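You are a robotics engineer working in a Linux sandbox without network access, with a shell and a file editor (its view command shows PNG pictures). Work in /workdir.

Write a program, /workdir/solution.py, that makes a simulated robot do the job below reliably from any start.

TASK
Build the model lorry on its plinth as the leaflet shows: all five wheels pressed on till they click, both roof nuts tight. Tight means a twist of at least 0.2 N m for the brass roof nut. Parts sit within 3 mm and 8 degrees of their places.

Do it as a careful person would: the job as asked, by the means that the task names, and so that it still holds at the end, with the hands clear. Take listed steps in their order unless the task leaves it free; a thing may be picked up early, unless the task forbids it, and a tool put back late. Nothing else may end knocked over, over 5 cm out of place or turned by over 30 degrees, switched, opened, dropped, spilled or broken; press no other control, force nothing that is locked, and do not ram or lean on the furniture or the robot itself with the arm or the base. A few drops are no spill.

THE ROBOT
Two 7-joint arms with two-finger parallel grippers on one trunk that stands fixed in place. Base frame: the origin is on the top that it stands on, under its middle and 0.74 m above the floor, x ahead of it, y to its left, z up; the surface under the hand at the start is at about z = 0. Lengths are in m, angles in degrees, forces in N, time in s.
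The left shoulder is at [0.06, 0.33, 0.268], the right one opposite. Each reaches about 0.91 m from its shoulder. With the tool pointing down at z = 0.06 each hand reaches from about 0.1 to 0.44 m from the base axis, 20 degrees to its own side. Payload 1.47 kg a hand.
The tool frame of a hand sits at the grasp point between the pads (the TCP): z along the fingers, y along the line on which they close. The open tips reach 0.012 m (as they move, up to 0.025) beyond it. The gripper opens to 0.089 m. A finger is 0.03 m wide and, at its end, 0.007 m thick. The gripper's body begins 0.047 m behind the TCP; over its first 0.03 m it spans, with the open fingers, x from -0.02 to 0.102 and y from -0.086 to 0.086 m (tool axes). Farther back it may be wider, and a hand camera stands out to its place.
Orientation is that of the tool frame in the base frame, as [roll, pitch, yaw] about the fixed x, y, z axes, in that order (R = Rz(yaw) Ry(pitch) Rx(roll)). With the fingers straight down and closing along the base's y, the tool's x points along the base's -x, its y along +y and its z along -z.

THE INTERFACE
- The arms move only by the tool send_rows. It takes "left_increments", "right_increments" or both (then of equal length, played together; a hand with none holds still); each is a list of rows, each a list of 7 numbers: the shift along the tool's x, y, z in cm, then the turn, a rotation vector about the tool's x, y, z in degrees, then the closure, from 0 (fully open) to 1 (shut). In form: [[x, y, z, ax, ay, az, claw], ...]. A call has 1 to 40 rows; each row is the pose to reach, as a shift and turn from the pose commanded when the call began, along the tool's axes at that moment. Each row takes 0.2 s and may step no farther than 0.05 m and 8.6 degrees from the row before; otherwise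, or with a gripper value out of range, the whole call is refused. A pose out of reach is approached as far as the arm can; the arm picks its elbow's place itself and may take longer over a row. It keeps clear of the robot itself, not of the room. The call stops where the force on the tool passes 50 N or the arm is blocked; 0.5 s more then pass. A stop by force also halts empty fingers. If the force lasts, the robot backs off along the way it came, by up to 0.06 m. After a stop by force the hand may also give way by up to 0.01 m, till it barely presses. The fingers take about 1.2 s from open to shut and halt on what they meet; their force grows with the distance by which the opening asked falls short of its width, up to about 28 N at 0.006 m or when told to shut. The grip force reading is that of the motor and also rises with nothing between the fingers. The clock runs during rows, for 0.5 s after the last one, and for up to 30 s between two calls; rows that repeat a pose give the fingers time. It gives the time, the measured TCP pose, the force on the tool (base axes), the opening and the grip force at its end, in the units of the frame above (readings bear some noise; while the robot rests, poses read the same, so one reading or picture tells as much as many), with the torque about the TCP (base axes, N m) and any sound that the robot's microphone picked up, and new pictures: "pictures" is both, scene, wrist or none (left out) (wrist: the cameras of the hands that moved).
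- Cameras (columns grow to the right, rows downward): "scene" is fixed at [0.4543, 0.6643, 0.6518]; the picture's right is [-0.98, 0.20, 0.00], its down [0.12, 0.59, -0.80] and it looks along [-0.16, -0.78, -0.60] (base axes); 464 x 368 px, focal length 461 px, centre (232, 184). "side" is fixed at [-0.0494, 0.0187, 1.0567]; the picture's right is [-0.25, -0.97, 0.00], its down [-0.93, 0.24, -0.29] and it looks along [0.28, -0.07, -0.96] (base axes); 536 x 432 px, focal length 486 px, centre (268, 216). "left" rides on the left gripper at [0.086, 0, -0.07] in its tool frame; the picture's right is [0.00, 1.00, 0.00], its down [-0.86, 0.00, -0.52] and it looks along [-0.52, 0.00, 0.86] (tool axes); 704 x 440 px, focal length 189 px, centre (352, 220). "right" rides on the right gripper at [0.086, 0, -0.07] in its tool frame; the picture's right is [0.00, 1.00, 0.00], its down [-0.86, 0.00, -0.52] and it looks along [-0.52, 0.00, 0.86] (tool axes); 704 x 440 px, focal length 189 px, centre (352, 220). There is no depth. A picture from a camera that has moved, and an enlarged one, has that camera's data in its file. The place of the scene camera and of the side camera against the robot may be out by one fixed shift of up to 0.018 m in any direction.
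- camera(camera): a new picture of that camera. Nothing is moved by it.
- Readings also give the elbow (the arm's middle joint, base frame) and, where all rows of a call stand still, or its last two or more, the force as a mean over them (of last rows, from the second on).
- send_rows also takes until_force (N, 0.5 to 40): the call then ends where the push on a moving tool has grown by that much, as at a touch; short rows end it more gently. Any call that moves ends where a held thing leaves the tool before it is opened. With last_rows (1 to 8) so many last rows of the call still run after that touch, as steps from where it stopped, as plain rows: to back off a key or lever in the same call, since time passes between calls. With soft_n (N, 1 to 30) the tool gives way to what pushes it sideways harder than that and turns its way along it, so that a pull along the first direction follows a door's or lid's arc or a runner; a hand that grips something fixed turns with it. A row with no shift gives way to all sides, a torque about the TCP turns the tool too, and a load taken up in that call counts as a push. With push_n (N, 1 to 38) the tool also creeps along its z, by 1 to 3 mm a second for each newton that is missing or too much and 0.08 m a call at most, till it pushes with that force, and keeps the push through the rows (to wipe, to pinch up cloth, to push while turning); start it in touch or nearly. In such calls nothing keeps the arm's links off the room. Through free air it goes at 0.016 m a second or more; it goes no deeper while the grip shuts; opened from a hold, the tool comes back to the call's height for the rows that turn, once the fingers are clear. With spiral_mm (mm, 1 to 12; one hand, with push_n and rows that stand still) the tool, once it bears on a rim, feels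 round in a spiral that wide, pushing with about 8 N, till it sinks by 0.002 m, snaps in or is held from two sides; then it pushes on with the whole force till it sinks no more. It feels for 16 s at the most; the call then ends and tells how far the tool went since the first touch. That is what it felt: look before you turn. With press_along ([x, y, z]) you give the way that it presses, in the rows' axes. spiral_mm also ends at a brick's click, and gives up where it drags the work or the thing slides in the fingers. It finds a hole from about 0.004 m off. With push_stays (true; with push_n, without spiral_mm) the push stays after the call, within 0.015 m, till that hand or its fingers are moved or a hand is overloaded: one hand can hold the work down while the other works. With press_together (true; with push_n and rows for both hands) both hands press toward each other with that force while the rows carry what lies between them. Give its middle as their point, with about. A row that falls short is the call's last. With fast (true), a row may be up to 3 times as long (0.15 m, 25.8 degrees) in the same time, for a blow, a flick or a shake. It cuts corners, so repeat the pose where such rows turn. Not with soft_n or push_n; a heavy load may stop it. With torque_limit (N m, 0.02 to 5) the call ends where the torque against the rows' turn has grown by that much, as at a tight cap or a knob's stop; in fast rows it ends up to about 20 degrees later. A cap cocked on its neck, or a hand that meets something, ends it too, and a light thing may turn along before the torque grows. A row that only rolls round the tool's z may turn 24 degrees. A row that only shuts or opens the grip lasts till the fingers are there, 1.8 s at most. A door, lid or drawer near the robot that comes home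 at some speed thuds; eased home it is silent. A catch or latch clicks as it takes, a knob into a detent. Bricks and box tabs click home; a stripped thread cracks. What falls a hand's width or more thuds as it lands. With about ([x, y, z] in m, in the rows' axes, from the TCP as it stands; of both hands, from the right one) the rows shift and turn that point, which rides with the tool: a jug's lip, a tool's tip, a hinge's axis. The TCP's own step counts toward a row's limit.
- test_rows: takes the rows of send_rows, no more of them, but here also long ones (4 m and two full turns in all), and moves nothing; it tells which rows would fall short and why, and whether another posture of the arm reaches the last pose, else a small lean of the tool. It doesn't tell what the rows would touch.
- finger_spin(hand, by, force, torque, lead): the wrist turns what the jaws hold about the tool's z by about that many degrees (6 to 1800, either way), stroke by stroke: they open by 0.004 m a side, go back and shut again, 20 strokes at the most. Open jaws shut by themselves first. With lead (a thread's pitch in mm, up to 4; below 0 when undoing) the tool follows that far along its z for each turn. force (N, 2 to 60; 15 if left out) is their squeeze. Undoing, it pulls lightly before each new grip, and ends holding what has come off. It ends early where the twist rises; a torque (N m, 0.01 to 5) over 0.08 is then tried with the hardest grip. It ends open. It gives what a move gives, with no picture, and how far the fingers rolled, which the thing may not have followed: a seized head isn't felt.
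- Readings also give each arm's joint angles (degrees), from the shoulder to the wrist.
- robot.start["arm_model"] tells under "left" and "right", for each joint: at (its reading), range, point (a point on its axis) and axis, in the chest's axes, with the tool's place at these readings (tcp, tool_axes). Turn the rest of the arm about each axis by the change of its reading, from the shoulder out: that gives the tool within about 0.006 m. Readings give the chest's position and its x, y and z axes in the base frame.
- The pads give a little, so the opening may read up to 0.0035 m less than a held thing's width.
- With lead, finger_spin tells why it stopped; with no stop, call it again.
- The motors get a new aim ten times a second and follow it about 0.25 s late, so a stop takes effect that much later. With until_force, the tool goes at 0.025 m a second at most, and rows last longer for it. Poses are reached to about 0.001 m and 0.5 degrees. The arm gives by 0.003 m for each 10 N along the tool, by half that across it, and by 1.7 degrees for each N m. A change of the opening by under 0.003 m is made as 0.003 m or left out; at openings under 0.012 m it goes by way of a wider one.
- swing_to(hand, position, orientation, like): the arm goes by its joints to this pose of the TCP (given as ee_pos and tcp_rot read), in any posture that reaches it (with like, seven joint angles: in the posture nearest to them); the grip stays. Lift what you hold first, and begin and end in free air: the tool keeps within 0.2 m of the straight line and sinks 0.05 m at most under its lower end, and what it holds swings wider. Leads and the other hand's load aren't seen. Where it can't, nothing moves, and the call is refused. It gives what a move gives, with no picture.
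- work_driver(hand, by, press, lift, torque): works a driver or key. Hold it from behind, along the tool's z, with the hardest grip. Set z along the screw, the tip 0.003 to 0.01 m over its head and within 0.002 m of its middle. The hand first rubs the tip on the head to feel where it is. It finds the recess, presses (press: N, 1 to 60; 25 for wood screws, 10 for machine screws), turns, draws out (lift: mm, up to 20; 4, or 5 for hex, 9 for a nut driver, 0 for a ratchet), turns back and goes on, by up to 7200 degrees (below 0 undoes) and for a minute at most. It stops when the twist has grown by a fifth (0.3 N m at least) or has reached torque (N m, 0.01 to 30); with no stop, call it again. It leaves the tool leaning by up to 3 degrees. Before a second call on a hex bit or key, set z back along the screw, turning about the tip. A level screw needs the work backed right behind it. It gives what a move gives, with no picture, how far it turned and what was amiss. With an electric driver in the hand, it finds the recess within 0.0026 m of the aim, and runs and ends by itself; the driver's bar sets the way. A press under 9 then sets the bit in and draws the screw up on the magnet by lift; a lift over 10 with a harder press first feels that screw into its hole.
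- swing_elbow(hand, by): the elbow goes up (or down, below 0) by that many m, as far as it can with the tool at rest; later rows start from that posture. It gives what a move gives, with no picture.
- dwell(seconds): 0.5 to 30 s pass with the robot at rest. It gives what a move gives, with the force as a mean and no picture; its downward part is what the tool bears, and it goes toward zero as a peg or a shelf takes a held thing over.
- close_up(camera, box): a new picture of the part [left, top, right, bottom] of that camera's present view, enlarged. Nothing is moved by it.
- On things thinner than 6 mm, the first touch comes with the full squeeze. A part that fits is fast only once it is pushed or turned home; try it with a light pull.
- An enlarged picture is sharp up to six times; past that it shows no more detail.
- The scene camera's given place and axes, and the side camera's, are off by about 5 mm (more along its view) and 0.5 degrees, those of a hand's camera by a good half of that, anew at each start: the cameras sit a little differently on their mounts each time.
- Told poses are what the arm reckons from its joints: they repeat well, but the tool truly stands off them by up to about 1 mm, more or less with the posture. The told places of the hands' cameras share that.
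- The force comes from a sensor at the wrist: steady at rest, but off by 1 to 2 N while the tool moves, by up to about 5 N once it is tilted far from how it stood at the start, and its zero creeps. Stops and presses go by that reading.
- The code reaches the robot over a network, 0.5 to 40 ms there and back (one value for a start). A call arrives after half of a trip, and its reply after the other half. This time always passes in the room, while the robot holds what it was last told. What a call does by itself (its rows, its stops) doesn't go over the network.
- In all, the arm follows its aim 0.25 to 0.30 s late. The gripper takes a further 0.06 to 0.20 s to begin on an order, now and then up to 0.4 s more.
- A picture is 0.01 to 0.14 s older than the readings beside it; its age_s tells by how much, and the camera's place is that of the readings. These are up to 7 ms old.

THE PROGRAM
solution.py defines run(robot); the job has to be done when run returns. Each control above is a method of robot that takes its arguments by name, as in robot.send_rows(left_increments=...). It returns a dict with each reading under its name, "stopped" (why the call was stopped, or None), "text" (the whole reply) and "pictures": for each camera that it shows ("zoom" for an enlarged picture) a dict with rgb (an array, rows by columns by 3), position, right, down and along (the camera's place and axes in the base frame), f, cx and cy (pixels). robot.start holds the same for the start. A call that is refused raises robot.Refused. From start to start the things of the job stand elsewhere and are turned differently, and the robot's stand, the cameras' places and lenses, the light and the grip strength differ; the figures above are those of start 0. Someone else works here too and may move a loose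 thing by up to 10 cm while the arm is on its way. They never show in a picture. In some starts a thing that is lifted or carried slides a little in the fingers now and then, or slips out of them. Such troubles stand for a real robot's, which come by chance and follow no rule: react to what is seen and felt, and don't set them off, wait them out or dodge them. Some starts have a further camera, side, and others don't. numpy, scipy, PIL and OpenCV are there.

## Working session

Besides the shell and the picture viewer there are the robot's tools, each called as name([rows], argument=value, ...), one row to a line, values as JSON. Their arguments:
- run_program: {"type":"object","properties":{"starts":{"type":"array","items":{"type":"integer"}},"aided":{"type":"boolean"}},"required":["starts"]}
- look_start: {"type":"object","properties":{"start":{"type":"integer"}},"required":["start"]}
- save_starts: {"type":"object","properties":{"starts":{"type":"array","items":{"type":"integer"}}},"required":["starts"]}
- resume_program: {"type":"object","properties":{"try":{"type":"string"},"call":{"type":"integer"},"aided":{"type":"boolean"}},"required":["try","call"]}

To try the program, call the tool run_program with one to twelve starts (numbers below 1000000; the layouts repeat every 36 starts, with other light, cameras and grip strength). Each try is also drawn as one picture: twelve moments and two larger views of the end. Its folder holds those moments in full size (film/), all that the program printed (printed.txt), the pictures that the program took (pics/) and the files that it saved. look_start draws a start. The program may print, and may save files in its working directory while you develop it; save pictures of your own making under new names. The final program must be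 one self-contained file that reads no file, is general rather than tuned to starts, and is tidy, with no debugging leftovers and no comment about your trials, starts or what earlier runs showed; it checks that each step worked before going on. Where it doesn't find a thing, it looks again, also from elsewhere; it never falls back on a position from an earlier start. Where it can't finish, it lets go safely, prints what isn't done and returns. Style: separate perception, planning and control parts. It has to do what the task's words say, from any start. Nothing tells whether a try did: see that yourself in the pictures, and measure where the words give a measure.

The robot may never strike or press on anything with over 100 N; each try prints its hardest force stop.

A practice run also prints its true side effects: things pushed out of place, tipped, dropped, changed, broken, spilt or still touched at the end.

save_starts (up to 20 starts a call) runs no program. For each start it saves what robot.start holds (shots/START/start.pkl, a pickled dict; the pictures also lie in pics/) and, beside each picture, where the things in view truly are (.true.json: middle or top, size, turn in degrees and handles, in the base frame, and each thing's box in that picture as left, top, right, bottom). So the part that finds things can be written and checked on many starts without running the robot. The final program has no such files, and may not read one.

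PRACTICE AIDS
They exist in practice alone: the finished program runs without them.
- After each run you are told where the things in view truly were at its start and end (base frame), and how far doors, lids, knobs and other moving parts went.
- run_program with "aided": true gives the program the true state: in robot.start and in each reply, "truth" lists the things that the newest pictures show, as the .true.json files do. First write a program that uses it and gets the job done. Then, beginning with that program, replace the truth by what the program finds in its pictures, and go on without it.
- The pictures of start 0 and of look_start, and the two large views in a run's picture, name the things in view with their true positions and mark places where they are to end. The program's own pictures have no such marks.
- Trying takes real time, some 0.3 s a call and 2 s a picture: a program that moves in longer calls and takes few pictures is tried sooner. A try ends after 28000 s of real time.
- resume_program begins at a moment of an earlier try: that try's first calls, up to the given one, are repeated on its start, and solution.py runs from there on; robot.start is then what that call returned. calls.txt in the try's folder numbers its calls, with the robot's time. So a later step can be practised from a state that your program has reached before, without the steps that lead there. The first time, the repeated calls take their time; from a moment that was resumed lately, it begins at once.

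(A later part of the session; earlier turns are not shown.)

```bash
cd /workdir && cat src/d3_planner.py src/e1_arm.py
```

```text
TAKING_PLAY = 5 * MM
LEAVING_PLAY = 3.5 * MM
SQUEEZE_OPENING = 76 * MM
NUT_WIDTH = 24.2 * MM
NUT_OPENING = 35 * MM


def opened(width, play):
    """The opening that leaves so much play on each side of a width; the gripper has no small ones."""
    return min(max(width + 2 * play, 13 * MM), FULL_OPENING)


@lru_cache(maxsize=None)
def holds_cleanly(kind, grasp):
    """Whether nothing but the pads touches the part."""
    return draw_hand(grasp.width + MM).distance(carry(inverse(grasp.tool), kind.shape.surface)) > -0.1 * MM


class Berth:
    """A part as it lies, or as it is to be set down in a place, and the ways in which a hand can attend to it there."""

    def __init__(self, reach, part, place=None):
        self.reach, self.part, self.place = reach, part, place
        self.threaded = bool(place and place.threaded)
        where = reach.bench.where(place, 0 if self.threaded else place.short * MM) if place else part.pose
        self.poses = where @ part.kind.twins
        self.others = reach.bench.surface(carry(where, part.kind.shape.middle), part.family)
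        if place and not place.way[2]:
            outside = reach.bench.where(place, (place.entry + 7) * MM)
            self.others = np.vstack([self.others, self.others + where[:3, 3] - outside[:3, 3]])
        moved = inverse(part.pose) if part.load else None
        self.all = skyline(np.vstack([self.others, carry(where, part.kind.shape.surface)] + [
            carry(where @ moved @ thing.pose, thing.kind.shape.surface) for thing in part.family[1:]]))
        self.others = skyline(self.others)
        self._crowding, self._stands = {}, {}

    def awkwardness(self, grasps):
        """For each grasp and each twin, the cost of how far the hand leans and of how low its camera looks from."""
        tools = np.array([grasp.tool for grasp in grasps])
        rising = np.einsum("tj,njk->ntk", self.poses[:, 2, :3], tools[:, :3, :3])
        lean, camera = np.arccos(np.clip(-rising[..., 2], -1, 1)), rising @ CAMERA[:3, 3]
        allowed = (lean < 62 * DEG) & (camera > 0.03)
        if self.threaded:
            allowed &= (lean < 2 * DEG) & (np.abs(tools[:, :2, 3]).max(1, keepdims=True) < 0.1 * MM)
        return np.where(allowed, 0.15 * (lean / (15 * DEG)) ** 1.3 + 15 * np.maximum(0.066 - camera, 0), np.inf)

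    def tools(self, grasp):
        """The tool poses at which the hand has room for a grasp, each with its cost, the least awkward first."""
        costs = self.awkwardness([grasp])[0]
        wide = opened(grasp.width, LEAVING_PLAY if self.place else TAKING_PLAY)
        for twin in np.argsort(costs)[:np.count_nonzero(costs < costs.min() + 0.5)]:
            tool = self.poses[twin] @ grasp.tool
            if (grasp, twin) not in self._crowding:
                cost = crowding(tool, wide, self.all)
                self._crowding[grasp, twin] = cost if cost == np.inf else max(cost, crowding(tool, grasp.width, self.others))
            if self._crowding[grasp, twin] < np.inf:
                yield tool, costs[twin] + self._crowding[grasp, twin]

    def stands(self, arm, wrist, grasps):
        """The best stand for each of those grasps that have one."""
        known = self._stands.setdefault((arm, wrist), {})
        asked = [(grasp, tool, cost) for grasp in grasps if grasp not in known for tool, cost in self.tools(grasp)]
        found = {grasp: [] for grasp in grasps if grasp not in known}
        for (grasp, _, cost), stand in zip(asked, self.reach.stands(arm, wrist, [tool for _, tool, _ in asked])):
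            if stand:
                stand.cost += cost
                found[grasp].append(stand)
        known.update({grasp: cheapest(with_sweeps(all_round) if self.threaded else all_round)
                      for grasp, all_round in found.items()})
        return {grasp: known[grasp] for grasp in grasps if known[grasp]}


def shortlist(*berths):
    """The grasps for which the hand has room at all of some berths, with their costs: the best first, a few of a family."""
    kind, listed = berths[0].part.kind, Counter()
    bounds = [grasp.flaw for grasp in kind.grasps] + sum(berth.awkwardness(kind.grasps).min(1) for berth in berths)
    queue = sorted((bounds[index], index, False) for index in np.flatnonzero(bounds < np.inf))
    while queue:
        cost, index, checked = heapq.heappop(queue)
        grasp = kind.grasps[index]
        if listed[grasp.family] == 2:
            continue
        if checked:
            listed[grasp.family] += 1
            yield cost, grasp
        elif all(any(berth.tools(grasp)) for berth in berths) and holds_cleanly(kind, grasp):
            cost = grasp.flaw + sum(next(berth.tools(grasp))[1] for berth in berths)
            heapq.heappush(queue, (cost, index, True))


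@dataclass(eq=False)
class Move:
    """One hand takes a part with a grasp, at a stand, and sets it down in a place."""
    part: Thing
    grasp: Grasp
    stand: Stand
    place: Place
    cost: float


class Planner:
    """Chooses which part is brought how, and where a hand has to stand to make it fast."""

    def __init__(self, bench, reach):
        self.bench = bench
        self.reach = reach

    def transfer(self, first, second, limit=np.inf):
        """The best way for one hand from one berth to another. The first berth is the one asked first."""
        best, ranked = None, shortlist(first, second)
        while (chunk := list(itertools.islice(ranked, 8))) and chunk[0][0] < limit:
            for surcharge, arm, wrist in self.reach.modes():
                here = first.stands(arm, wrist, [grasp for cost, grasp in chunk if cost + surcharge < limit])
                for grasp, stand in second.stands(arm, wrist, list(here)).items():
                    cost = surcharge + grasp.flaw + here[grasp].cost + stand.cost
                    if cost < limit:
                        best, limit = Move(first.part, grasp, here[grasp], second.place, cost), cost - 0.05
        return best

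    def next_move(self, parts, place):
        """The move that brings one of some parts to a place, or else to where it can be taken up better."""
        goals = {part: Berth(self.reach, part, place) for part in parts}
        starts = {part: Berth(self.reach, part) for part in parts}
        best = None
        for part in parts:
            if not best or best.cost > 0.9:
                best = self.transfer(starts[part], goals[part], best.cost if best else np.inf) or best
        for part in parts:
            if not best or best.cost > 3:
                best = cheapest([best, self.relay(starts[part], goals[part])])
        return best

    def relay(self, start, goal):
        """A move to a stop from which the goal can be gained; failing that, one that brings the part nearer to upright."""
        moves, turns = [], []
        for stop in self.stops(start.part):
            between = Berth(self.reach, start.part, stop)
            if move := self.transfer(start, between):
                onward = self.transfer(goal, between)
                move.cost += 1 + (onward.cost if onward else 20 - 5 * stop.axes[2, 2])
                if onward:
                    moves.append(move)
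                elif stop.axes[2, 2] > start.poses[:, 2, 2].max() + 0.3:
                    turns.append(move)
            if len(moves) == 3:
                break
        return cheapest(moves + turns)

    def stops(self, part):
        """Places where a part can be put down for a while: its kind's empty slots, and open spots on the table."""
        kind = part.kind
        yield from (slot for slot in SLOTS if slot.kind is kind and self.bench.bearer(slot) in self.bench.placed
                    and not self.bench.occupant(slot))
        tumbled = not part.bearer and part.pose[2, 2] < 0.9
        spots = self.open_spots(part)
        for rest in kind.rests if tumbled else kind.rests[:1]:
            round_ = kind.turns > 2 and abs(rest[2, 2]) > 0.9
            for spot, yaw in itertools.product(spots, [0] if round_ else np.arange(0, 360, 45) * DEG):
                if kind.turns == 1 or rest[2, 2] < 0.9 or yaw < np.pi:
                    where = pose(spot, turn(Z, yaw)) @ shifted(rest, -carry(rest, kind.shape.middle) * [1, 1, 0])
                    yield Place(kind, None, where[:3, 3] / MM, 3, where[:3, :3])

    def open_spots(self, part, count=4):
        """A few spots, well apart, with room for a part and within easy reach of both arms if that can be."""
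        radius = part.kind.shape.radius
        spots = self.bench.room.open_spots(radius + 0.02)
        room = self.footprint_gaps(spots, part) - radius
        from_feet = np.linalg.norm(spots[:, None] - FEET, axis=-1)
        costs = (from_feet[:, 1:].max(1) - 6 * np.minimum(room, 0.07) - 3 * np.minimum(from_feet.min(1), 0.26))
        chosen = []
        for index in np.argsort(costs):
            if room[index] > 0.025 and all(np.linalg.norm(spots[index] - spot) > 0.09 for spot in chosen):
                chosen.append(spots[index])
        return chosen[:count]

    def footprint_gaps(self, spots, without):
        """How far each of some spots lies from the ground that the things, all but one, stand on."""
        gaps = np.full(len(spots), 1.0)
        for thing in self.bench.standing:
            if thing is not without:
                outline = cv2.convexHull(carry(thing.pose, thing.whole.corners)[:, :2].astype(np.float32))
                gaps = np.minimum(gaps, [-cv2.pointPolygonTest(outline, spot[:2], True) for spot in spots])
        return gaps

    def putting(self, arm, place):
        """The stand at which an arm can set down in a place what it holds."""
        return Berth(self.reach, arm.held, place).stands(arm, Chain.wrist(arm.posture), [arm.grasp]).get(arm.grasp)

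    def squeezing(self, step):
        """A stand with one fingertip on a wheel's hub, just under the axle, and the other behind the deck's pins."""
        side, chassis = step.way[1], self.bench.chassis
        tilt = turn(X, -side * 21 * DEG)
        hub = np.array([step.spot[0], side * 49, AXLE_LEVEL - 5.5]) * MM
        middle = hub + tilt @ [0, -side * 0.0285, tip_reach(0.056)]
        tools = [chassis.pose @ pose(middle, tilt @ hand_down(yaw)) for yaw in (0, np.pi)]
        return self.reach.best_stand(tools, SQUEEZE_OPENING, self.bench.surface(tools[0][:3, 3], chassis.family))

    def _all_round(self, step, height):
        spot = self.bench.where(step, height)[:3, 3]
        return [pose(spot, hand_down(yaw)) for yaw in np.arange(0, 360, 15) * DEG]

    def pressing(self, step):
        """A stand with the shut fingertips a little above the steering wheel."""
        tools = self._all_round(step, 17 * MM + tip_reach(0))
        return self.reach.best_stand(tools, 0, self.bench.surface(tools[0][:3, 3]))

    def screwing(self, step):
        """A stand with the fingers round a nut, well off the roof."""
        tools = self._all_round(step, 6 * MM + tip_reach(NUT_WIDTH))
        return self.reach.best_stand(tools, NUT_OPENING, np.zeros((0, 3)), turning=True)

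    def _in_easy_reach(self, step):
        """Whether an arm can see to a step with an ordinary grasp."""
        on_bed = next(each for each in LEAFLET if each.kind is BED).pose() if step.bearer is BED else np.eye(4)
        where = on_bed @ step.pose()
        direct = Place(step.kind, CHASSIS, where[:3, 3] / MM, step.entry, where[:3, :3], step.way, step.short)
        berth = Berth(self.reach, self.bench.all(step.kind)[0], direct)
        ranked = list(itertools.islice(shortlist(berth), 6))
        grasps = [grasp for cost, grasp in ranked if cost < min(ranked[0][0] + 0.12, 1.0)]
        stands = (stand for _, arm, wrist in self.reach.modes() if not wrist
                  for stand in berth.stands(arm, wrist, grasps).values())
        if not any(stand.cost < 1.5 for stand in stands):
            return False
        return step.kind is not WHEEL or bool((stand := self.squeezing(step)) and stand.cost < 1.6)

    def better_site(self, steps):
        """A move that shifts the chassis, by as little as will do, to where the arms can see to some steps.

        None if it stands well as it is, or if no such site is near.
        """
        chassis, steps = self.bench.chassis, list(steps)
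        home, start = chassis.pose, None
        span = np.arange(-6, 7) * 0.0175
        for x, y, yaw in sorted(itertools.product(span, span, np.arange(-6, 7) * 12 * DEG),
                                key=lambda shift: np.hypot(np.hypot(*shift[:2]), 0.1 * shift[2])):
            site = pose(home[:3, 3] + [x, y, 0], turn(Z, yaw) @ home[:3, :3])
            if start and not self._can_slide(home, site):
                continue
            chassis.pose = site
            hard = next((step for step in steps if not self._in_easy_reach(step)), None)
            chassis.pose = home
            if hard:
                steps.sort(key=lambda step: step is not hard)
                start = start or Berth(self.reach, chassis)
            elif not start:
                break
            elif move := self._sliding(start, Place(CHASSIS, None, site[:3, 3] / MM, 0, site[:3, :3])):
                return move
        return None

    def _can_slide(self, home, site):
        """Whether the plinth passes everything on its way from one site to another."""
        rim = np.array([(x, y, -DECK) for x in np.linspace(-0.128, 0.128, 14) for y in np.linspace(-0.055, 0.055, 6)
                        if abs(x) > 0.127 or abs(y) > 0.054])
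        shift, yaw = site[:3, 3] - home[:3, 3], heading(site @ inverse(home))
        for share, margin in ((1, 0.012), (0.75, 0.006), (0.5, 0.006), (0.25, 0.004)):
            spots = carry(pose(home[:3, 3] + share * shift, turn(Z, share * yaw) @ home[:3, :3]), rim)
            if (np.linalg.norm(spots[:, None] - FEET, axis=-1).min() < 0.075 or spots[:, 0].min() < 0.06
                    or self.bench.room.clearance(spots + 0.01 * Z).min() < margin
                    or self.footprint_gaps(spots, self.bench.chassis).min() < margin):
                return False
        return True

    def _sliding(self, start, site):
        """A move of the chassis that the hand can make without leaving the table."""
        for _, grasp in itertools.islice(shortlist(start, goal := Berth(self.reach, start.part, site)), 12):
            for _, arm, wrist in self.reach.modes():
                here, there = (berth.stands(arm, wrist, [grasp]).get(grasp) for berth in (start, goal))
                if here and there and grasp.flaw < 0.5 and np.abs(here.above - there.above).max() < 100 * DEG:
                    return Move(start.part, grasp, here, site, here.cost + there.cost)
        return None


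# ======================================================================================
# Control
# ======================================================================================

TOUCH = 4.0


class Setback(Exception):
    """Something went wrong that another approach may mend."""


class Upset(Setback):
    """A thing is not where it was, through no fault of the approach."""


class Arm:
    """One arm with its gripper and its camera."""

    def __init__(self, robot, side):
        self.robot = robot
        self.side = side
        self.chain = Chain(robot.start, side)
        self.whole_picture = robot.start["pictures"][side]
        self.reading = robot.start
        self.aim = self.tool
        self.claw = 0.0
        self.mount = CAMERA
        self.calibrated = False
        self.clicks = 0
        self.stand = None
        self.grasp = None
        self.palm = Thing(Kind("hand", Shape()))
        self.palm.put(self.tool)

    @property
    def tool(self):
        axes = Rotation.from_euler("xyz", self.reading[self.side + "_tcp_rot"], degrees=True).as_matrix()
        return pose(self.reading[self.side + "_ee_pos"], axes)

    @property
    def posture(self):
        return np.array(self.reading[self.side + "_joint angles"]) * DEG

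    @property
    def opening(self):
        return self.reading[self.side + "_grip_width"]

    @property
    def force(self):
        return np.array(self.reading[self.side + "_wrist_force"])

    @property
    def held(self):
        return self.palm.load[0] if self.palm.load else None

    def _note(self, reply, aim):
        """Keep a reply, and the pose from which the robot will count the next rows. Tells why it stopped, if it did."""
        self.reading = reply
        self.palm.put(self.tool)
        self.clicks += "snap" in str(reply.get("heard"))
        self.aim = self.tool if aim is None or reply["stopped"] or gap(aim, self.tool)[0] > 12 * MM else aim
        part = self.held
        if part and ("left the tool" in str(reply["stopped"]) or self.opening < self.grasp.width - 6 * MM):
            part.lose()
            raise Upset(f"the {part.kind.name} slipped from the {self.side} hand")
        return reply["stopped"]

    def _rows(self, twists):
        rows = [[*map(float, twist[:3] * 100), *map(float, twist[3:] / DEG), self.claw] for twist in twists]
        return {self.side + "_increments": rows}

    def _send(self, twists, aim, **options):
        return self._note(self.robot.send_rows(**self._rows(twists), **options), aim)

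    def _twists(self, targets, stride):
        twists = [np.zeros(6)]
        for target in targets:
            leg = to_twist(inverse(self.aim) @ target) - twists[-1]
            count = np.ceil(max(np.linalg.norm(leg[:3]) / stride, np.linalg.norm(leg[3:]) / (8 * DEG), 1))
            twists += list(twists[-1] + np.linspace(0, 1, min(int(count), 40 // len(targets)) + 1)[1:, None] * leg)
        return twists[1:]

    def reaches(self, *targets):
        return "short by" not in self.robot.test_rows(**self._rows(self._twists(targets, 30 * MM)))["text"]

    def move(self, *targets, stride=30 * MM, **options):
        """Go in straight lines through some poses."""
        return self._send(self._twists(targets, stride), targets[-1], **options)

    def roll(self, angle, stride=23 * DEG, **options):
        """Turn about the fingers' axis."""
        twists = np.linspace(0, angle, int(abs(angle) / stride) + 2)[1:, None] * np.eye(6)[5]
        return self._send(twists, None if options else self.aim @ from_twist(twists[-1]), **options)

    def stay(self, rows):
        return self._send(np.zeros((rows, 6)), self.aim)

    def swing(self, posture):
        target = self.chain.forward(posture[None])[0][0]
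        angles = Rotation.from_matrix(target[:3, :3]).as_euler("xyz", degrees=True)
        reply = self.robot.swing_to(hand=self.side, position=target[:3, 3].tolist(), orientation=angles.tolist(),
                                    like=(posture / DEG).tolist())
        return self._note(reply, target)

    def grip(self, opening):
        self.claw = float(np.clip(1 - opening / FULL_OPENING, 0, 1))
        self.stay(2)

    def closes_on(self, width):
        """Shut the fingers. Tells whether they met something that wide."""
        self.grip(0)
        trace("grip", self, width)
        return max(width - 4 * MM, 0.2 * MM) < self.opening < width + 2 * MM

    def _view(self, picture):
        return View(picture["rgb"], self.tool @ self.mount, picture["f"], (picture["cx"] - 0.5, picture["cy"] - 0.5),
                    (draw_hand(round(self.opening, 4)), self.tool))

    def look(self):
        return self._view(self.robot.camera(camera=self.side)["pictures"][self.side])

    def look_at(self, points):
        """An enlarged picture that takes in the points."""
        whole = self.whole_picture
        size = np.array(whole["rgb"].shape[1::-1])
        local = carry(inverse(self.tool @ self.mount), points)
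        pixels = (whole["cx"], whole["cy"]) + whole["f"] * local[:, :2] / np.maximum(local[:, 2:], 0.01)
        low, high = np.clip([pixels.min(0), pixels.max(0)], 0, size)
        half = size / 2 * np.clip(((high - low) / size).max(), 1 / 6, 1)
        middle = np.clip((low + high) / 2, half, size - half)
        box = np.rint(np.r_[middle - half, middle + half]).astype(int).tolist()
        return self._view(self.robot.close_up(camera=self.side, box=box)["pictures"]["zoom"])

    def calibrate(self):
        """Learn how the camera sits, from a close look at the empty fingers."""
        self.grip(50 * MM)
        tip = tip_reach(self.opening)
        view = self.look_at(carry(self.tool, cuboid((0, 0, tip - 0.018), (0.02, 0.039, 0.022))))
        fit = find_mount(view, self.tool, self.opening)
        trace("mount", fit)
        if fit.support > 0.7:
            self.mount, self.calibrated = fit.pose, True


class Pilot:
    """Gets the arms about, one at a time; the one at work is first in the list."""

    def __init__(self, arms, reach):
        self.arms = arms
        self.reach = reach

    @staticmethod
    def go(arm, *targets, **options):
        """A move in straight lines that has to arrive."""
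        stopped = arm.move(*targets, **options)
        if gap(arm.tool, targets[-1])[0] > 3 * MM:
            raise Setback(f"the {arm.side} hand did not arrive: {stopped}")

    @staticmethod
    def rise(arm):
        """Leave the work straight upward, then by the way that the hand came."""
        if arm.tool[2, 3] < TRAVEL_LEVEL - 0.01:
            level, retreat = TRAVEL_LEVEL, np.zeros(3)
            if arm.stand:
                level, retreat = hovering(arm.stand.tool)[2, 3], (arm.stand.gate - arm.stand.tool)[:3, 3] * [1, 1, 0]
            arm.move(raised(arm.aim, level), raised(shifted(arm.aim, retreat), TRAVEL_LEVEL))

    def fly(self, arm, goal):
        for _ in range(2):
            for route in itertools.islice(self.reach.routes(arm, goal), 4):
                try:
                    for posture in route:
                        if stopped := arm.swing(posture):
                            raise Setback(f"the {arm.side} arm was stopped: {stopped}")
                    return
                except arm.robot.Refused:
                    trace("refused")
                    if posture is not route[0]:
                        break
            else:
                break
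        raise Setback(f"no way for the {arm.side} arm")

    def park(self, arm):
        self.rise(arm)
        if np.abs(arm.posture - Chain.PARKED)[:6].max() > 15 * DEG:
            self.fly(arm, arm.chain.parked(arm.posture, bool(arm.held)))

    def travel(self, stand):
        """Bring an arm to the gate of a stand, with the other one out of the way."""
        arm = stand.arm
        self.arms.sort(key=lambda each: each is not arm)
        self.park(self.arms[1])
        self.rise(arm)
        arm.stand = stand
        if np.abs(arm.posture - stand.above).max() > 2 * DEG:
            self.fly(arm, stand.above)
        if stand.tool[2, 3] < TRAVEL_LEVEL and not arm.reaches(hovering(stand.tool), stand.tool):
            raise Setback(f"the {arm.side} hand cannot get down there")
```

```bash
cd /workdir && cat src/f1_scout.py src/f2_fitter.py src/f3_builder.py
```

```text
# ======================================================================================
# The job
# ======================================================================================

def frame(thing, margin=8 * MM):
    """Points that a picture has to take in to show a thing."""
    corners = carry(thing.pose, thing.kind.shape.corners)
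    return np.vstack([corners + offset for offset in cuboid((0, 0, 0), margin)])


class Scout:
    """Finds the things, at the start and whenever one is not where it was."""

    SURVEY = ((0.3, 0.08), (0.3, -0.33), (0.5, -0.15), (0.25, -0.55), (0.5, -0.5), (0.16, -0.05), (0.5, 0.2))

    def __init__(self, bench, reach, pilot):
        self.bench = bench
        self.reach = reach
        self.pilot = pilot

    def survey(self):
        """Map the room from above, and go on looking until the whole kit is found."""
        for spot in self.SURVEY[:2]:
            self.look_round(spot, thorough=True)
        self.search(self.SURVEY[2:])

    def search(self, spots=SURVEY):
        """Look for what is lost: first where it was last seen, then all over the table."""
        last_seen = [thing.last_seen[:2, 3] for thing in self.bench.lost if thing.last_seen is not None]
        for spot in (*last_seen, *spots):
            if self.bench.lost:
                self.look_round(spot)

    def look_round(self, spot, thorough=False):
        for stand in list(itertools.islice(self.reach.lookouts(np.r_[spot, 0]), 3)):
            if thorough or self.bench.lost:
                try:
                    self.pilot.travel(stand)
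                except Setback:
                    continue
                self.scan(stand.arm)
        if not thorough or spot != self.SURVEY[0]:
            self.bench.room.settle()

    def scan(self, arm):
        if not arm.calibrated and not arm.held:
            arm.calibrate()
        view = arm.look()
        self.bench.forget_moved(view)
        closer = []
        for points in self.bench.strangers(view):
            done = any(each.focal > 3 * view.focal and each.inside(each.project(points)).all() for each in closer)
            if self.bench.lost and not done and not self.bench.explains(view, points.mean(0)):
                closer.append(arm.look_at(points))
                self.bench.identify(closer[-1])
        for thing in self.bench.lost:
            self.try_haunts(arm, view, thing)
        self.bench.map_room(view)

    def try_haunts(self, arm, view, thing):
        """See whether a lost thing is in or on another one after all, where it makes no patch of its own."""
        for mounting, bearer in thing.haunts:
            if bearer is None or bearer in self.bench.placed:
                thing.put(mounting, bearer)
                if view.inside(view.project(thing.middle), 60):
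                    if self.bench.measure(arm.look_at(frame(thing)), thing, LOOSE, needed=0.55):
                        return
                thing.put(None)

    def glance(self, arm):
        """Make sure, before the hand goes down, that nothing round it has been moved."""
        if moved := self.bench.forget_moved(arm.look()):
            raise Upset(f"the {moved[0].kind.name} has been moved")

    def check(self, view, thing, spread):
        """Measure a thing that has to be there."""
        if not self.bench.measure(view, thing, spread):
            thing.mark()
            thing.lose()
            raise Setback(f"the {thing.kind.name} is not where it was")


class Fitter:
    """Takes parts up and sets them down."""

    # Where a part that sticks is tried next, across its way in (mm).
    PECKS = ((0, 0), (0, 0), (1.1, 0), (-1.1, 0), (0, 1.1), (0, -1.1), (1.5, 1.5), (-1.5, -1.5), (-1.5, 1.5), (1.5, -1.5))

    def __init__(self, bench, planner, pilot, scout):
        self.bench = bench
        self.planner = planner
        self.pilot = pilot
        self.scout = scout

    def take(self, move, lift=20 * MM):
        part, grasp, stand, arm = move.part, move.grasp, move.stand, move.stand.arm
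        trace("plan", move)
        planned = part.pose
        self.pilot.travel(stand)
        self.scout.glance(arm)
        arm.grip(opened(grasp.width, TAKING_PLAY))
        self.pilot.go(arm, hovering(stand.tool))
        self.scout.check(arm.look_at(frame(part)), part, SEATED * 2 if part.root is not part and part.root.kind is CHASSIS else LOOSE)
        tilted = np.linalg.norm(planned[2, :3] - part.pose[2, :3]) > 3 * DEG
        tool = (part.pose if tilted else slid(planned, part.pose)) @ inverse(planned) @ stand.tool
        part.mark()
        self.pilot.go(arm, raised(tool, arm.aim[2, 3]))
        self.pilot.go(arm, tool, until_force=TOUCH)
        if not arm.closes_on(grasp.width):
            arm.grip(opened(grasp.width, TAKING_PLAY))
            part.lose()
            raise Setback(f"the fingers missed the {part.kind.name}")
        arm.grasp = grasp
        part.put(inverse(grasp.tool), arm.palm)
        arm.move(shifted(arm.aim, lift * Z), stride=7 * MM)

    def carrying(self, arm, place, out, aside=(0, 0)):
        """The tool pose that holds the part so far out of a place, and a little aside (mm)."""
        offset = np.dot(aside, [X, np.cross(place.way, X)]) * MM
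        if place.bearer:
            offset = self.bench.bearer(place).pose[:3, :3] @ offset
        return shifted(self.bench.goal(place, arm.held, out * MM), offset) @ inverse(arm.held.mounting)

    def sight(self, arm, place):
        """See the held part and what is to bear it in one picture."""
        part, bearer = arm.held, self.bench.bearer(place)
        spot = self.bench.where(place)[:3, 3]
        around = frame(bearer) if place in SLOTS else cuboid(spot, (0.035, 0.035, 0.005))
        view = arm.look_at(np.vstack([frame(part, 4 * MM), around]))
        across = unit(np.cross(arm.tool[:3, 1], -Z))
        axes = np.transpose([across, np.cross(-Z, across), -Z])
        seen = self.bench.measure(view, part, IN_HAND, axes, 0.45) or self.bench.measure(view, part, SLIPPED, axes, 0.35)
        if bearer:
            self.scout.check(view, bearer.root, LOOSE)
            if bearer.bearer:
                self.bench.measure(view, bearer, SEATED / 2)
        if place.bearer and not seen:
            raise Setback(f"the {part.kind.name} is not as it was in the hand")

    def set_down(self, arm, place):
        stand = self.planner.putting(arm, place)
        if stand is None:
            raise Setback(f"no way to set the {arm.held.kind.name} down")
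        trace("put", stand)
        self.pilot.travel(stand)
        self.scout.glance(arm)
        self.sight(arm, place)
        outside = self.carrying(arm, place, place.entry + 7)
        self.pilot.go(arm, raised(outside, arm.aim[2, 3] if stand.gate[0, 3] == stand.tool[0, 3] else hovering(stand.tool)[2, 3]), outside, stride=20 * MM)
        attempt = self.thread if place.threaded else self.lower if place.way[2] else self.slide_on
        for aside in self.PECKS if place.bearer else self.PECKS[:1]:
            self.sight(arm, place)
            if attempt(arm, place, aside):
                return self.release(arm, place)
        self.pilot.go(arm, self.carrying(arm, place, place.entry + 7))
        raise Setback(f"the {arm.held.kind.name} does not go in")

    def _out(self, arm, place):
        out = self.bench.misfit(place, arm.held)[0] / MM
        trace("out", arm, place)
        return out

    def lower(self, arm, place, aside):
        """Let a part down till it touches. Unless it is home then, lift it off again."""
        self.pilot.go(arm, self.carrying(arm, place, min(self._out(arm, place), place.entry + 3), aside))
        arm.move(self.carrying(arm, place, -2.5, aside), stride=2 * MM, until_force=TOUCH)
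        if self._out(arm, place) < place.short + 3:
            return True
        arm.move(shifted(arm.aim, 3.5 * MM * Z))
        return False

    def slide_on(self, arm, place, aside):
        """Slide a wheel onto its axle. The plinth gives way too easily to be felt, so the first bit is seen."""
        self.pilot.go(arm, self.carrying(arm, place, place.entry + 3, aside))
        arm.move(self.carrying(arm, place, place.entry - 4.5, aside), stride=2.5 * MM, until_force=TOUCH)
        self.sight(arm, place)
        if self._out(arm, place) > place.entry - 2.8:
            arm.move(self.carrying(arm, place, place.entry + 4, aside))
            return False
        arm.move(self.carrying(arm, place, place.short), stride=2.5 * MM, until_force=TOUCH)
        return True

    def thread(self, arm, place, aside):
        """Start a nut on its stud with a light push, and try it with a light pull."""
        self.pilot.go(arm, self.carrying(arm, place, place.entry + 3, aside))
        unloaded = arm.force[2]
        arm.move(self.carrying(arm, place, 3, aside), stride=1.5 * MM, until_force=TOUCH)
        self._out(arm, place)
        start = arm.aim
        arm.roll(arm.stand.sweep, 15 * DEG, push_n=4)
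        self._out(arm, place)
        for _ in range(4):
            arm.move(shifted(arm.aim, 0.9 * MM * Z))
            trace("pull", arm.force[2] - unloaded, arm.tool[2, 3] / MM)
            if arm.force[2] - unloaded < -2:
                return True
        arm.move(shifted(arm.aim, 3 * MM * Z))
        arm.roll(-rolled(start, arm.aim))
        return False

    def release(self, arm, place):
        """Let go, lift the hand away and see how the part has come to rest."""
        part, bearer = arm.held, self.bench.bearer(place)
        if place.way[2] and not place.threaded:
            home = self.bench.goal(place, part, place.short * MM)
            part.pose = shifted(part.pose, (home[2, 3] - part.pose[2, 3]) * Z)
        part.hand_to(bearer)
        arm.grip(opened(arm.grasp.width, LEAVING_PLAY))
        self.pilot.go(arm, shifted(arm.aim, 0.045 * Z), stride=12 * MM)
        view = arm.look_at(frame(part, 25 * MM))
        if bearer:
            self.bench.measure(view, bearer.root, LOOSE)
        self.scout.check(view, part, SEATED if bearer else LOOSE)
        trace("released", self.bench, place, part)

    def stow(self, arm):
        """Put what a hand holds on an open spot or into a rack."""
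        for stop in self.planner.stops(arm.held):
            if self.planner.putting(arm, stop):
                return self.set_down(arm, stop)
        raise Setback(f"nowhere to put the {arm.held.kind.name}")

    def shift(self, move):
        """Carry the chassis to another site, barely off the table."""
        arm, lift = move.stand.arm, 7 * MM
        self.take(move, lift)
        there = shifted(move.place.pose() @ move.grasp.tool, lift * Z)
        if arm.reaches(there):
            arm.move(there, stride=8 * MM, until_force=8)
        arm.move(shifted(arm.aim, -(lift + MM) * Z), stride=2 * MM, until_force=TOUCH)
        self.release(arm, move.place)


def rolled(first, second):
    """How far a hand that points down has been rolled on from one pose to another, up to nearly a turn."""
    return (heading(inverse(first) @ second) + 10 * DEG) % (2 * np.pi) - 10 * DEG


class Fastener:
    """Presses the wheels home and tightens the nuts."""

    TIGHT = 0.33

    def __init__(self, bench, planner, pilot, scout):
        self.bench = bench
        self.planner = planner
        self.pilot = pilot
        self.scout = scout

    def _come_down(self, stand, part, opening):
        """Bring a hand to its stand at the lorry, steered by a look from the hover."""
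        if stand is None:
            raise Setback(f"no way to get at the {part.kind.name}")
        trace("put", stand)
        arm, planned = stand.arm, self.bench.chassis.pose
        self.pilot.travel(stand)
        self.scout.glance(arm)
        arm.grip(opening)
        self.pilot.go(arm, hovering(stand.tool))
        tool = self._steered(stand, part, planned)
        self.pilot.go(arm, raised(tool, arm.aim[2, 3]))
        self.pilot.go(arm, tool, until_force=TOUCH)
        return arm

    def _steered(self, stand, part, planned):
        """A stand's tool pose, moved on the level as the lorry is seen to have been since it was planned."""
        chassis = self.bench.chassis
        self.scout.check(stand.arm.look_at(frame(part, 30 * MM)), chassis, LOOSE)
        return slid(stand.tool, chassis.pose @ inverse(planned) @ stand.tool)

    def squeeze(self, step, wheel):
        """Click a wheel home between the fingers, one on its hub and one behind the deck's pins."""
        arm = self._come_down(self.planner.squeezing(step), wheel, SQUEEZE_OPENING)
        clicks = arm.clicks
        for _ in range(3):
            if arm.clicks == clicks:
                arm.grip(0)
                arm.stay(3)
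                trace("squeezed", arm, arm.clicks - clicks)
                arm.grip(0.07)
        if arm.clicks > clicks:
            wheel.put(step.pose(), self.bench.chassis)
        self.pilot.go(arm, shifted(arm.aim, 0.05 * Z), stride=12 * MM)
        view = arm.look_at(frame(wheel, 25 * MM))
        self.bench.measure(view, self.bench.chassis, LOOSE)
        self.bench.measure(view, wheel, SEATED)
        trace("released", self.bench, step, wheel)

    def press(self, step, wheel):
        """Click the steering wheel home with the shut fingertips."""
        arm = self._come_down(self.planner.pressing(step), wheel, 0)
        clicks, above = arm.clicks, arm.aim
        for force in (15, 22, 30):
            if arm.clicks == clicks:
                arm.move(shifted(above, -24 * MM * Z), stride=MM, until_force=force)
                trace("pressed", arm, arm.clicks - clicks, (above[2, 3] - arm.tool[2, 3]) / MM)
        self.pilot.go(arm, shifted(above, 0.03 * Z))

    def screw(self, step, nut):
        """Run a nut down stroke by stroke, and tighten it while the hand holds the lorry down."""
        stand, planned = self.planner.screwing(step), self.bench.chassis.pose
        arm = self._come_down(stand, nut, NUT_OPENING)
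        for _ in range(int(9 * 2 * np.pi / stand.sweep)):
            if self._stroke(stand, nut, planned, stand.sweep, 23 * DEG, push_n=6, torque_limit=0.15):
                break
        for twist in (self.TIGHT, self.TIGHT, 0.8 * self.TIGHT):
            if self._stroke(stand, nut, planned, 115 * DEG, 3 * DEG, push_n=12, torque_limit=twist):
                break
        else:
            raise Setback("the nut does not come tight")
        nut.put(step.pose(), self.bench.chassis)
        self.pilot.go(arm, shifted(arm.aim, 0.04 * Z), stride=12 * MM)
        self.scout.check(arm.look_at(frame(nut, 25 * MM)), nut, SEATED)
        trace("released", self.bench, step, nut)
        if self.bench.misfit(step, nut)[0] > 2.5 * MM:
            raise Setback("the nut is not down")

    def _stroke(self, stand, nut, planned, angle, stride, **options):
        """Grip the nut, turn it, let go and turn back. Tells whether the twist rose to its limit."""
        arm = stand.arm
        start = arm.aim
        if not arm.closes_on(NUT_WIDTH):
            arm.grip(NUT_OPENING)
            nut.mark()
            nut.lose()
            raise Setback("the fingers missed the nut")
        stopped = arm.roll(angle, stride, **options)
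        trace("stroke", arm, rolled(start, arm.tool) / DEG)
        arm.grip(NUT_OPENING)
        arm.roll(-rolled(start, arm.aim))
        self.pilot.go(arm, self._steered(stand, nut, planned))
        return "torque" in str(stopped)


class Builder:
    """Works through the leaflet, and mends what goes wrong on the way."""

    ATTEMPTS = 14

    def __init__(self, robot):
        self.arms = [Arm(robot, side) for side in ("left", "right")]
        self.bench = Bench()
        self.reach = Reach(self.bench, self.arms)
        self.planner = Planner(self.bench, self.reach)
        self.pilot = Pilot(self.arms, self.reach)
        self.scout = Scout(self.bench, self.reach, self.pilot)
        self.fitter = Fitter(self.bench, self.planner, self.pilot, self.scout)
        self.fastener = Fastener(self.bench, self.planner, self.pilot, self.scout)
        self.fitted = {}
        self.site = None

    @property
    def remaining(self):
        return [step for step in LEAFLET if step not in self.fitted]

    @property
    def clicks(self):
        return sum(arm.clicks for arm in self.arms)

    def build(self):
        if self.bench.room.field is None:
            self.scout.survey()
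        for step in self.remaining:
            trace("step", self, step)
            if not self.carry_out(step):
                break
        self.finish()

    def carry_out(self, step):
        self.reach.shunned.clear()
        clicks = self.clicks
        for _ in range(self.ATTEMPTS):
            try:
                if self.advance(step, clicks):
                    return True
            except Setback as setback:
                print(f"At the {step.kind.name}: {setback}.")
                trace("setback", self, setback)
                if not isinstance(setback, Upset) and self.arms[0].stand:
                    self.reach.shunned.append(self.arms[0].stand)
        return False

    def advance(self, step, clicks):
        """Do the next thing that a step needs, from whatever state. Tells whether the step is done."""
        self.scout.search()
        self.bench.level()
        if self.bench.bearer(step) not in self.bench.placed:
            raise Upset(f"the {step.bearer.name} is not to be found")
        if arm := next((arm for arm in self.arms if arm.held), None):
            failures = sum(stand.arm is arm for stand in self.reach.shunned[-2:])
            if failures < 2 and self.planner.putting(arm, step):
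                self.fitter.set_down(arm, step)
            else:
                self.reach.shunned.append(Stand(self.reach.other(arm), arm.tool, arm.tool, np.full(7, np.inf), 0))
                self.fitter.stow(arm)
        elif part := self.bench.occupant(step):
            return self.make_fast(step, part, clicks)
        elif not self.mend_site():
            parts = [part for part in self.bench.all(step.kind) if part in self.bench.placed and part not in self.fitted.values()]
            move = self.planner.next_move(parts, step)
            if move is None:
                raise Upset(f"no {step.kind.name} can be brought to its place")
            self.fitter.take(move)
            move.part.haunts.append((move.place.pose(move.place.short * MM), self.bench.bearer(move.place)))
            self.fitter.set_down(move.stand.arm, move.place)
        return False

    def mend_site(self):
        """Shift the chassis if it has come to stand where the arms cannot work on it. Tells whether it was shifted."""
        if self.site is not None and np.less(gap(self.site, self.bench.chassis.pose), (0.02, 10 * DEG)).all():
            return False
        move = self.planner.better_site(self.remaining)
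        if move:
            self.fitter.shift(move)
        self.site = self.bench.chassis.pose
        return bool(move)

    def make_fast(self, step, part, clicks):
        if step.kind is NUT:
            self.fastener.screw(step, part)
        elif step.kind in (WHEEL, STEERING_WHEEL):
            if self.clicks == clicks:
                (self.fastener.squeeze if step.kind is WHEEL else self.fastener.press)(step, part)
            if self.clicks == clicks:
                raise Setback(f"the {step.kind.name} has not clicked")
        self.fitted[step] = part
        return True

    def finish(self):
        """Put down what is still held, take the hands away and tell what is not done."""
        for arm in list(self.arms):
            for action in (self.fitter.stow, self.fitter.stow, self.pilot.park):
                try:
                    if arm.held or action == self.pilot.park:
                        action(arm)
                except Setback as setback:
                    print(f"At the end: {setback}.")
        names = [step.kind.name for step in self.remaining]
        print("Not done: " + ", ".join(names) + "." if names else "The lorry is built.")


def run(robot):
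    Builder(robot).build()
```

```bash
cd /workdir && cat exp/dev.py dev_tools.py lab.py exp/feas.py ed.py; ls exp runs | head -120
```

```text
import pickle, time, os, glob
np.set_printoptions(precision=2, suppress=True, linewidth=170)
VIEWS, STATES, LOG, CALLS = [], {}, open('log.txt', 'w'), [0]
RESUME = None
def say(*a):
    print(CALLS[0], *a, file=LOG, flush=True)
_view0 = Arm._view
def _logged(self, picture):
    v = _view0(self, picture)
    with open('views.pkl', 'ab') as f:
        pickle.dump(dict(clock=self.reading['clock'], side=self.side, tool=self.tool, opening=self.opening, mount=self.mount, call=CALLS[0],
                      f=v.focal, centre=v.centre, sum=int(picture['rgb'][::7, ::7].sum()), posture=self.posture, state=snapshot(B[0], False) if B else None), f)
    return v
Arm._view = _logged
B = []
def snapshot(b, full=True):
    T = b.bench.things + [a.palm for a in sorted(b.arms, key=lambda a: a.side)]
    ix = lambda t: T.index(t) if t else None
    d = dict(things=[(t.mounting, ix(t.bearer)) for t in T], fitted={LEAFLET.index(s): T.index(t) for s, t in b.fitted.items()})
    if full:
        d.update(heights=b.bench.room.heights.astype(np.float16), first=b.arms[0].side, site=b.site, lore=[(t.last_seen, [(m, ix(x)) for m, x in t.haunts]) for t in T],
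                 arms={a.side: dict(reading={k: v for k, v in a.reading.items() if k not in ('pictures', 'truth')}, aim=a.aim, claw=a.claw, mount=a.mount, calibrated=a.calibrated) for a in b.arms},
                 more={a.side: (a.stand and (a.stand.tool, a.stand.gate, a.stand.above, a.stand.cost, a.stand.sweep), a.grasp and (a.grasp.tool, a.grasp.width, a.grasp.flaw)) for a in b.arms})
    return d
def restore(b, d):
    T = b.bench.things + [a.palm for a in sorted(b.arms, key=lambda a: a.side)]
    for t, (m, i) in zip(T, d['things']): t.put(m, None if i is None else T[i])
    b.fitted.update({LEAFLET[s]: T[t] for s, t in d['fitted'].items()})
    if 'heights' in d:
        b.bench.room.heights = d['heights'].astype(float); b.bench.room.settle(); b.site = d.get('site')
        for a in b.arms: a.__dict__.update(d['arms'][a.side])
        for t, (seen, haunts) in zip(T, d.get('lore', [])): t.last_seen, t.haunts = seen, [(m, None if i is None else T[i]) for m, i in haunts]
        for a in b.arms if 'more' in d else []:
            s, g = d['more'][a.side]; a.stand, a.grasp = s and Stand(a, *s), g and Grasp(*g)
        b.arms.sort(key=lambda a: a.side != d['first'])
def keep(b, key=None):
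    STATES[key or CALLS[0]] = snapshot(b); pickle.dump(STATES, open('states.pkl', 'wb'))
def tw(t): return np.r_[t[:3] / MM, t[3:] / DEG].round(1)
TRUTH = [None]
def versus(kind, where):
    m = carry(where, kind.shape.middle); T = TRUTH[0] or []
    T = T['things'] if isinstance(T, dict) else T
    t = min(T, key=lambda t: np.linalg.norm(t['centre'] - m), default=None)
    return 'err %s' % ((m - t['centre']) / MM).round(1) if t and np.linalg.norm(t['centre'] - m) < .012 else ''
def told(s): return '%s lean %.0f %s cost %.2f ret %.2f sweep %.0f' % (s.arm.side, np.arccos(min(1, -s.tool[2, 2])) / DEG, (s.above / DEG).round().astype(int), s.cost, np.hypot(*(s.gate - s.tool)[:2, 3]), s.sweep / DEG)
def mis(bench, place, part): return 'out %.1f aside %.1f turn %.1f' % tuple(np.array(bench.misfit(place, part)) / [MM, MM, DEG])
def trace(tag, *a):
    if tag == 'measure': say('    measure', a[0].kind.name, 'support %.2f missing %.3f' % (a[1].support, a[2]), tw(np.r_[a[1].pose[:3, 3] - a[0].pose[:3, 3], to_twist(a[1].pose @ inverse(a[0].pose))[3:]]), versus(a[0].kind, a[1].pose))
    elif tag == 'identify':
        r = sorted(((round(float(f.support), 2), t.kind.name, (f.pose[:3, 3] / MM).round(), f.pose[2, :3].round(1)) for t, f in a[0].items()), key=lambda x: -x[0])[:2]
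        if r and r[0][0] > .2: say('  identify', *r[0], '|', *r[1][:2] if len(r) > 1 else '')
    elif tag == 'mount': say('mount', tw(to_twist(inverse(CAMERA) @ a[0].pose)), round(a[0].support, 2))
    elif tag == 'plan':
        m = a[0]; say('  plan', m.part.kind.name, (m.part.middle / MM).round(), 'to', m.place.bearer.name if m.place.bearer else 'TABLE %s' % np.round(m.place.spot), 'w %.1f' % (m.grasp.width / MM), 'tip', (carry(m.grasp.tool, tip_reach(m.grasp.width) * Z) / MM).round(), 'total %.2f' % m.cost, told(m.stand))
    elif tag == 'put': say('  put', told(a[0]))
    elif tag == 'grip': say('    grip %.1f (%.1f)' % (a[0].opening / MM, a[1] / MM), a[0].reading[a[0].side + '_gripper_force'])
    elif tag == 'out': say('   ', mis(B[0].bench, a[1], a[0].held), 'F', a[0].force, 'touch' if a[0].reading['stopped'] else '')
    elif tag == 'released': say('  released', mis(*a))
    elif tag == 'squeezed': say('  squeezed %.1f' % (a[0].opening / MM), a[1], a[0].force)
    elif tag == 'pressed': say('  pressed', a[1], '%.1f' % a[2])
    elif tag == 'stroke': say('  stroke %.0f z %.1f w %.1f' % (a[1], a[0].tool[2, 3] / MM, a[0].opening / MM), a[0].force, a[0].reading[a[0].side + '_ft_torque'], (a[0].posture / DEG).round())
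    elif tag == 'step':
        say('STEP', LEAFLET.index(a[1]), a[1].kind.name, 'clock', a[0].arms[0].reading['clock'], 'real %.0f' % (time.time() - T0)); keep(a[0])
    elif tag == 'setback': say('SETBACK', a[1]); keep(a[0])
    else: say(' ', tag, *a)
T0 = time.time()
class Counted:
    def __init__(self, robot, start): self._r = robot; self.start = start; self.Refused = robot.Refused
    def __getattr__(self, name):
        def call(**k):
            try: r = getattr(self._r, name)(**k)
            except self.Refused as e:
                say('   REFUSED', name, np.round(k.get('like', 0)), str(e)[:300]); raise
            CALLS[0] += 1
            if r.get('truth'): TRUTH[0] = r['truth']
            if name == 'test_rows' and 'short by' in r['text']: say('   ?', r['text'][:260])
            if r.get('heard') or (r.get('stopped') and ('until_force' not in k or 'asked' not in r['stopped'])): say('   !', name, str(r.get('stopped'))[:110], r.get('heard'))
            return r
        return call
def run(robot):
    import traceback
    start = robot.start
    if RESUME:
        folder, call = RESUME; CALLS[0] = call
        start = pickle.load(open(glob.glob(f'/workdir/runs/{folder}/**/first.pkl', recursive=True)[0], 'rb'))
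    pickle.dump(start, open('first.pkl', 'wb'))
    b = Builder(Counted(robot, start)); B.append(b)
    if RESUME: restore(b, pickle.load(open(glob.glob(f'/workdir/runs/{folder}/**/states.pkl', recursive=True)[0], 'rb'))[call])
    try: (main if 'main' in globals() else Builder.build)(b)
    except Exception:
        say(traceback.format_exc()); print(traceback.format_exc()[-300:])
    keep(b, 'end')
    say('END real %.0f' % (time.time() - T0), 'fitted', len(b.fitted))
from lab import *
OLD=[0,1,6,10,11,12,13,14,15,16,17,18,2,3,4,5,7,8,9,19,20]   # new index -> index in states of runs <= 027
def states(run):
    S=pickle.load(open(glob.glob(f'/workdir/runs/{run}/**/states.pkl',recursive=True)[0],'rb'))
    if int(run[:3])<=27:
        for d in S.values(): convert(d)
    return S
def convert(d):
    T=[d['things'][i] for i in OLD]
    d['things']=[(m@pose(rotation=ON_EDGE) if 12<=k<16 else m,None if i is None else OLD.index(i)) for k,(m,i) in enumerate(T)]
    d['fitted']={s:OLD.index(t) for s,t in d['fitted'].items()}
    return d
def bench(d,palms=None):
    b=Bench(); T=b.things+(palms or [Thing(Kind('hand',Shape())) for _ in range(2)])
    for t,(place,i) in zip(T,d['things']): t.put(place,None if i is None else T[i])
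    if 'heights' in d: b.room.heights=d['heights'].astype(float)
    return b
def builder(run,key='end'):
    class R:
        start=pickle.load(open(glob.glob(f'/workdir/runs/{run}/**/first.pkl',recursive=True)[0],'rb'))
    b=Builder(R); d=states(run)[key]
    T=b.bench.things+[a.palm for a in b.arms]
    for t,(place,i) in zip(T,d['things']): t.put(place,None if i is None else T[i])
    b.fitted.update({LEAFLET[s]:T[t] for s,t in d['fitted'].items()})
    b.bench.room.heights=d['heights'].astype(float); b.bench.room.settle()
    for a in b.arms: a.__dict__.update(d['arms'][a.side])
    for t,(seen,haunts) in zip(T,d.get('lore',[])): t.last_seen,t.haunts=seen,[(m,None if i is None else T[i]) for m,i in haunts]
    for a in b.arms if 'more' in d else []:
        s,g=d['more'][a.side]; a.stand,a.grasp=s and Stand(a,*s),g and Grasp(*g)
    b.arms.sort(key=lambda a:a.side!=d['first'])
    return b
def from_truth(i):
    class R: start=start(i)
    b=Builder(R); t=truth(i); B=b.bench
    def get(n): return [x for x in t if n in x['name']]
    def put(kind,c,yaw,k=0):
        th=B.all(kind)[k]; Rm=turn(Z,yaw*DEG); m=Rm@kind.shape.middle; th.put(pose([c[0]-m[0],c[1]-m[1],0],Rm)@kind.rests[0])
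    for n,kind in (('chassis',CHASSIS),('clockwork',CLOCKWORK),('bonnet',BONNET),('radiator',RADIATOR),('seat',SEAT),('cab roof',ROOF),('bed',BED),('steering',STEERING_WHEEL),('nut',NUT)):
        x=get(n)[0]; put(kind,x['centre'],x['yaw'])
    w=get('lorry wheel'); put(WHEEL_RACK,np.mean([x['centre'] for x in w],0),w[0]['yaw'])
    s=get('board'); c=np.mean([x['centre'] for x in s],0); d=np.subtract(get('tailboard')[0]['centre'],c); put(BOARD_RACK,c,np.arctan2(d[1],d[0])/DEG-90)
    P=np.vstack([carry(x.pose,x.kind.shape.corners) for x in B.placed]); lo,hi=P.min(0)-.12,P.max(0)+.12; S=B.room.spots
    B.room.heights[(S[...,0]<hi[0])&(S[...,1]>min(lo[1],-.5))&(S[...,1]<max(hi[1],.5))]=0; B.room.heights[S[...,0]<.9]*=(np.abs(S[...,1])>1.1)[S[...,0]<.9]; B.room.settle()
    return b
"""offline helpers on top of the built solution"""
import sys,glob,json,pickle,time,re,os,importlib
sys.path.insert(0,'/workdir')
import numpy as np, cv2
from solution import *
from off import tile, truth
np.set_printoptions(precision=4,suppress=True,linewidth=170)
def load(f,opening=FULL_OPENING):
    j=json.load(open(f[:-3]+'json')); im=cv2.imread(f)[...,::-1].copy()
    cam=pose(j['position'],straighten(np.transpose([j['right'],j['down'],j['along']])))
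    v=View(im,cam,j['f'],(j['cx']-.5,j['cy']-.5),(draw_hand(opening),cam@inverse(CAMERA))); v.name=f.split('/')[-1][:-4]; return v
def files(run,pat='*'):
    return sorted([f for f in glob.glob(f'/workdir/runs/{run}/pics/{pat}.png') if not re.search('scene|side',f.split('/')[-1])],key=lambda f:int(f.split('/')[-1].split('_')[0]))
def bgr(v): return v.rgb[...,::-1].copy()
def overlay(im,v,shape,T,col=(0,255,255)):
    for p in v.edges(shape,T)[1]: im[int(round(p[1])),int(round(p[0]))]=col
    return im
def start(i): return pickle.load(open(f'/workdir/shots/{i%36}/start.pkl','rb'))
def views(run):
    L=pickle.load(open(glob.glob(f'/workdir/runs/{run}/**/views.pkl',recursive=True)[0],'rb')); ims={}
    for f in files(run):
        im=cv2.imread(f)[...,::-1].copy(); ims[int(im[::7,::7].sum())]=(f,im)
    out=[]
    for d in L:
        if d['sum'] not in ims: continue
        f,im=ims[d['sum']]; v=View(im,d['tool']@d['mount'],d['f'],d['centre'],(draw_hand(d['opening']),d['tool'])); v.name=f.split('/')[-1][:-4]; v.d=d; out.append(v)
    return out
from lab import *
import dev_tools as D
def short(s): return s.arm.side[0]+('%.0f'%(np.arccos(min(1,-s.tool[2,2]))/DEG) if s.tool[2,2]>-.999 else '')+('f' if abs(s.above[4])>2 else '')+('^' if np.hypot(*(s.gate-s.tool)[:2,3])>.01 else '')
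def check(b,tag,verbose=False):
    out=[]; t0=time.time(); B=b.bench; B.level()
    m=b.planner.better_site(b.remaining)
    if m:
        d=m.place.pose()[:3,3]-B.chassis.pose[:3,3]; out.append('SHIFT(%.0f,%.0f,%.0f %s %.0fs)'%(d[0]/MM,d[1]/MM,heading(m.place.pose()@inverse(B.chassis.pose))/DEG,short(m.stand),time.time()-t0)); B.chassis.pose=m.place.pose()
    elif time.time()-t0>20: out.append('site %.0fs'%(time.time()-t0))
    for step in b.remaining:
        for k in range(3):
            parts=[t for t in B.all(step.kind) if t not in b.fitted.values() and t in B.placed]
            if not parts: break
            t1=time.time(); m=b.planner.next_move(parts,step)
            if not m: out.append('[NO %s]'%step.kind.name); parts[0].put(step.pose(),B.bearer(step)); b.fitted[step]=parts[0]; break
            if verbose: print('  ',step.kind.name,short(m.stand),'w %.1f'%(m.grasp.width/MM),'tip',(carry(m.grasp.tool,tip_reach(m.grasp.width)*Z)/MM).round(),'flaw %.2f cost %.2f'%(m.grasp.flaw,m.cost),'%.1fs'%(time.time()-t1))
            out.append(short(m.stand)+('' if m.place is step else '>slot' if m.place.bearer else '>table')+('(%.1f)'%m.cost if m.cost>2 else '')); b.arms.sort(key=lambda a:a is not m.stand.arm)
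            m.part.put(m.place.pose(),B.bearer(m.place))
            if m.place is step: b.fitted[step]=m.part; break
        f={WHEEL:b.planner.squeezing,STEERING_WHEEL:b.planner.pressing,NUT:b.planner.screwing}.get(step.kind)
        if f:
            s=f(step)
            if not s: out.append('[FAST]')
            elif s.cost>1.5 or 0<s.sweep<4: out.append('{%s %.1f %.0f}'%(short(s),s.cost,s.sweep/DEG))
    print(tag,' '.join(out),'%.0fs'%(time.time()-t0),flush=True)
if __name__=='__main__':
  for a in sys.argv[1:]:
    if a!='-v': check(D.from_truth(int(a)) if a.isdigit() else D.builder(a,34 if a=='018_start0' else 'end'),a,'-v' in sys.argv)
def sub(f,a,b,n=1):
    f='/workdir/src/'+f if not f.startswith('/') else f
    s=open(f).read(); assert a in s,(f,a); open(f,'w').write(s.replace(a,b) if n==0 else s.replace(a,b,n))
def between(f,a,b,new):
    f='/workdir/src/'+f if not f.startswith('/') else f
    s=open(f).read(); i=s.index(a); j=s.index(b,i) if b else len(s); open(f,'w').write(s[:i]+new+s[j:])
exp:
H.pkl
X0.pkl
X36.pkl
Xr.pkl
base.py
cal1.py
cal2.py
cal3.py
cal5.pkl
d1.py
d2.py
d3.py
d4.py
dev.py
dims.py
e1.py
e2.py
e3.py
e4.py
e5.py
e6.py
e7.py
feas.py
j0.py
j1.py
j2.py
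j3.py
j4.py
k0.py
k1.py
k2.py
m1.py
m10.py
m11.py
m12.py
m13.py
m14.py
m2.py
m3.py
m4.py
m5.py
m6.py
m7.py
m8.py
m9.py
plan.py
replay.py
s1.py
s2.py
s3.py
show.py
t.py
top.py
vmask.py
vroom.py
why.py

runs:
003_start0
004_start0
005_start0
006_start0
007_start0
008_start0
009_start0
010_start0
011_start0
012_start10
012_start2
012_start21
012_start27
012_start4
012_start9
013_start0
014_start36
015_start9
016_start9
017_start0
018_start0
019_start0
020_start0
021_start0
022_start0
023_start0
024_start0
025_start0
026_start1
026_start10
026_start14
026_start15
026_start16
026_start2
026_start24
026_start27
026_start3
026_start4
026_start6
026_start9
027_start0
```

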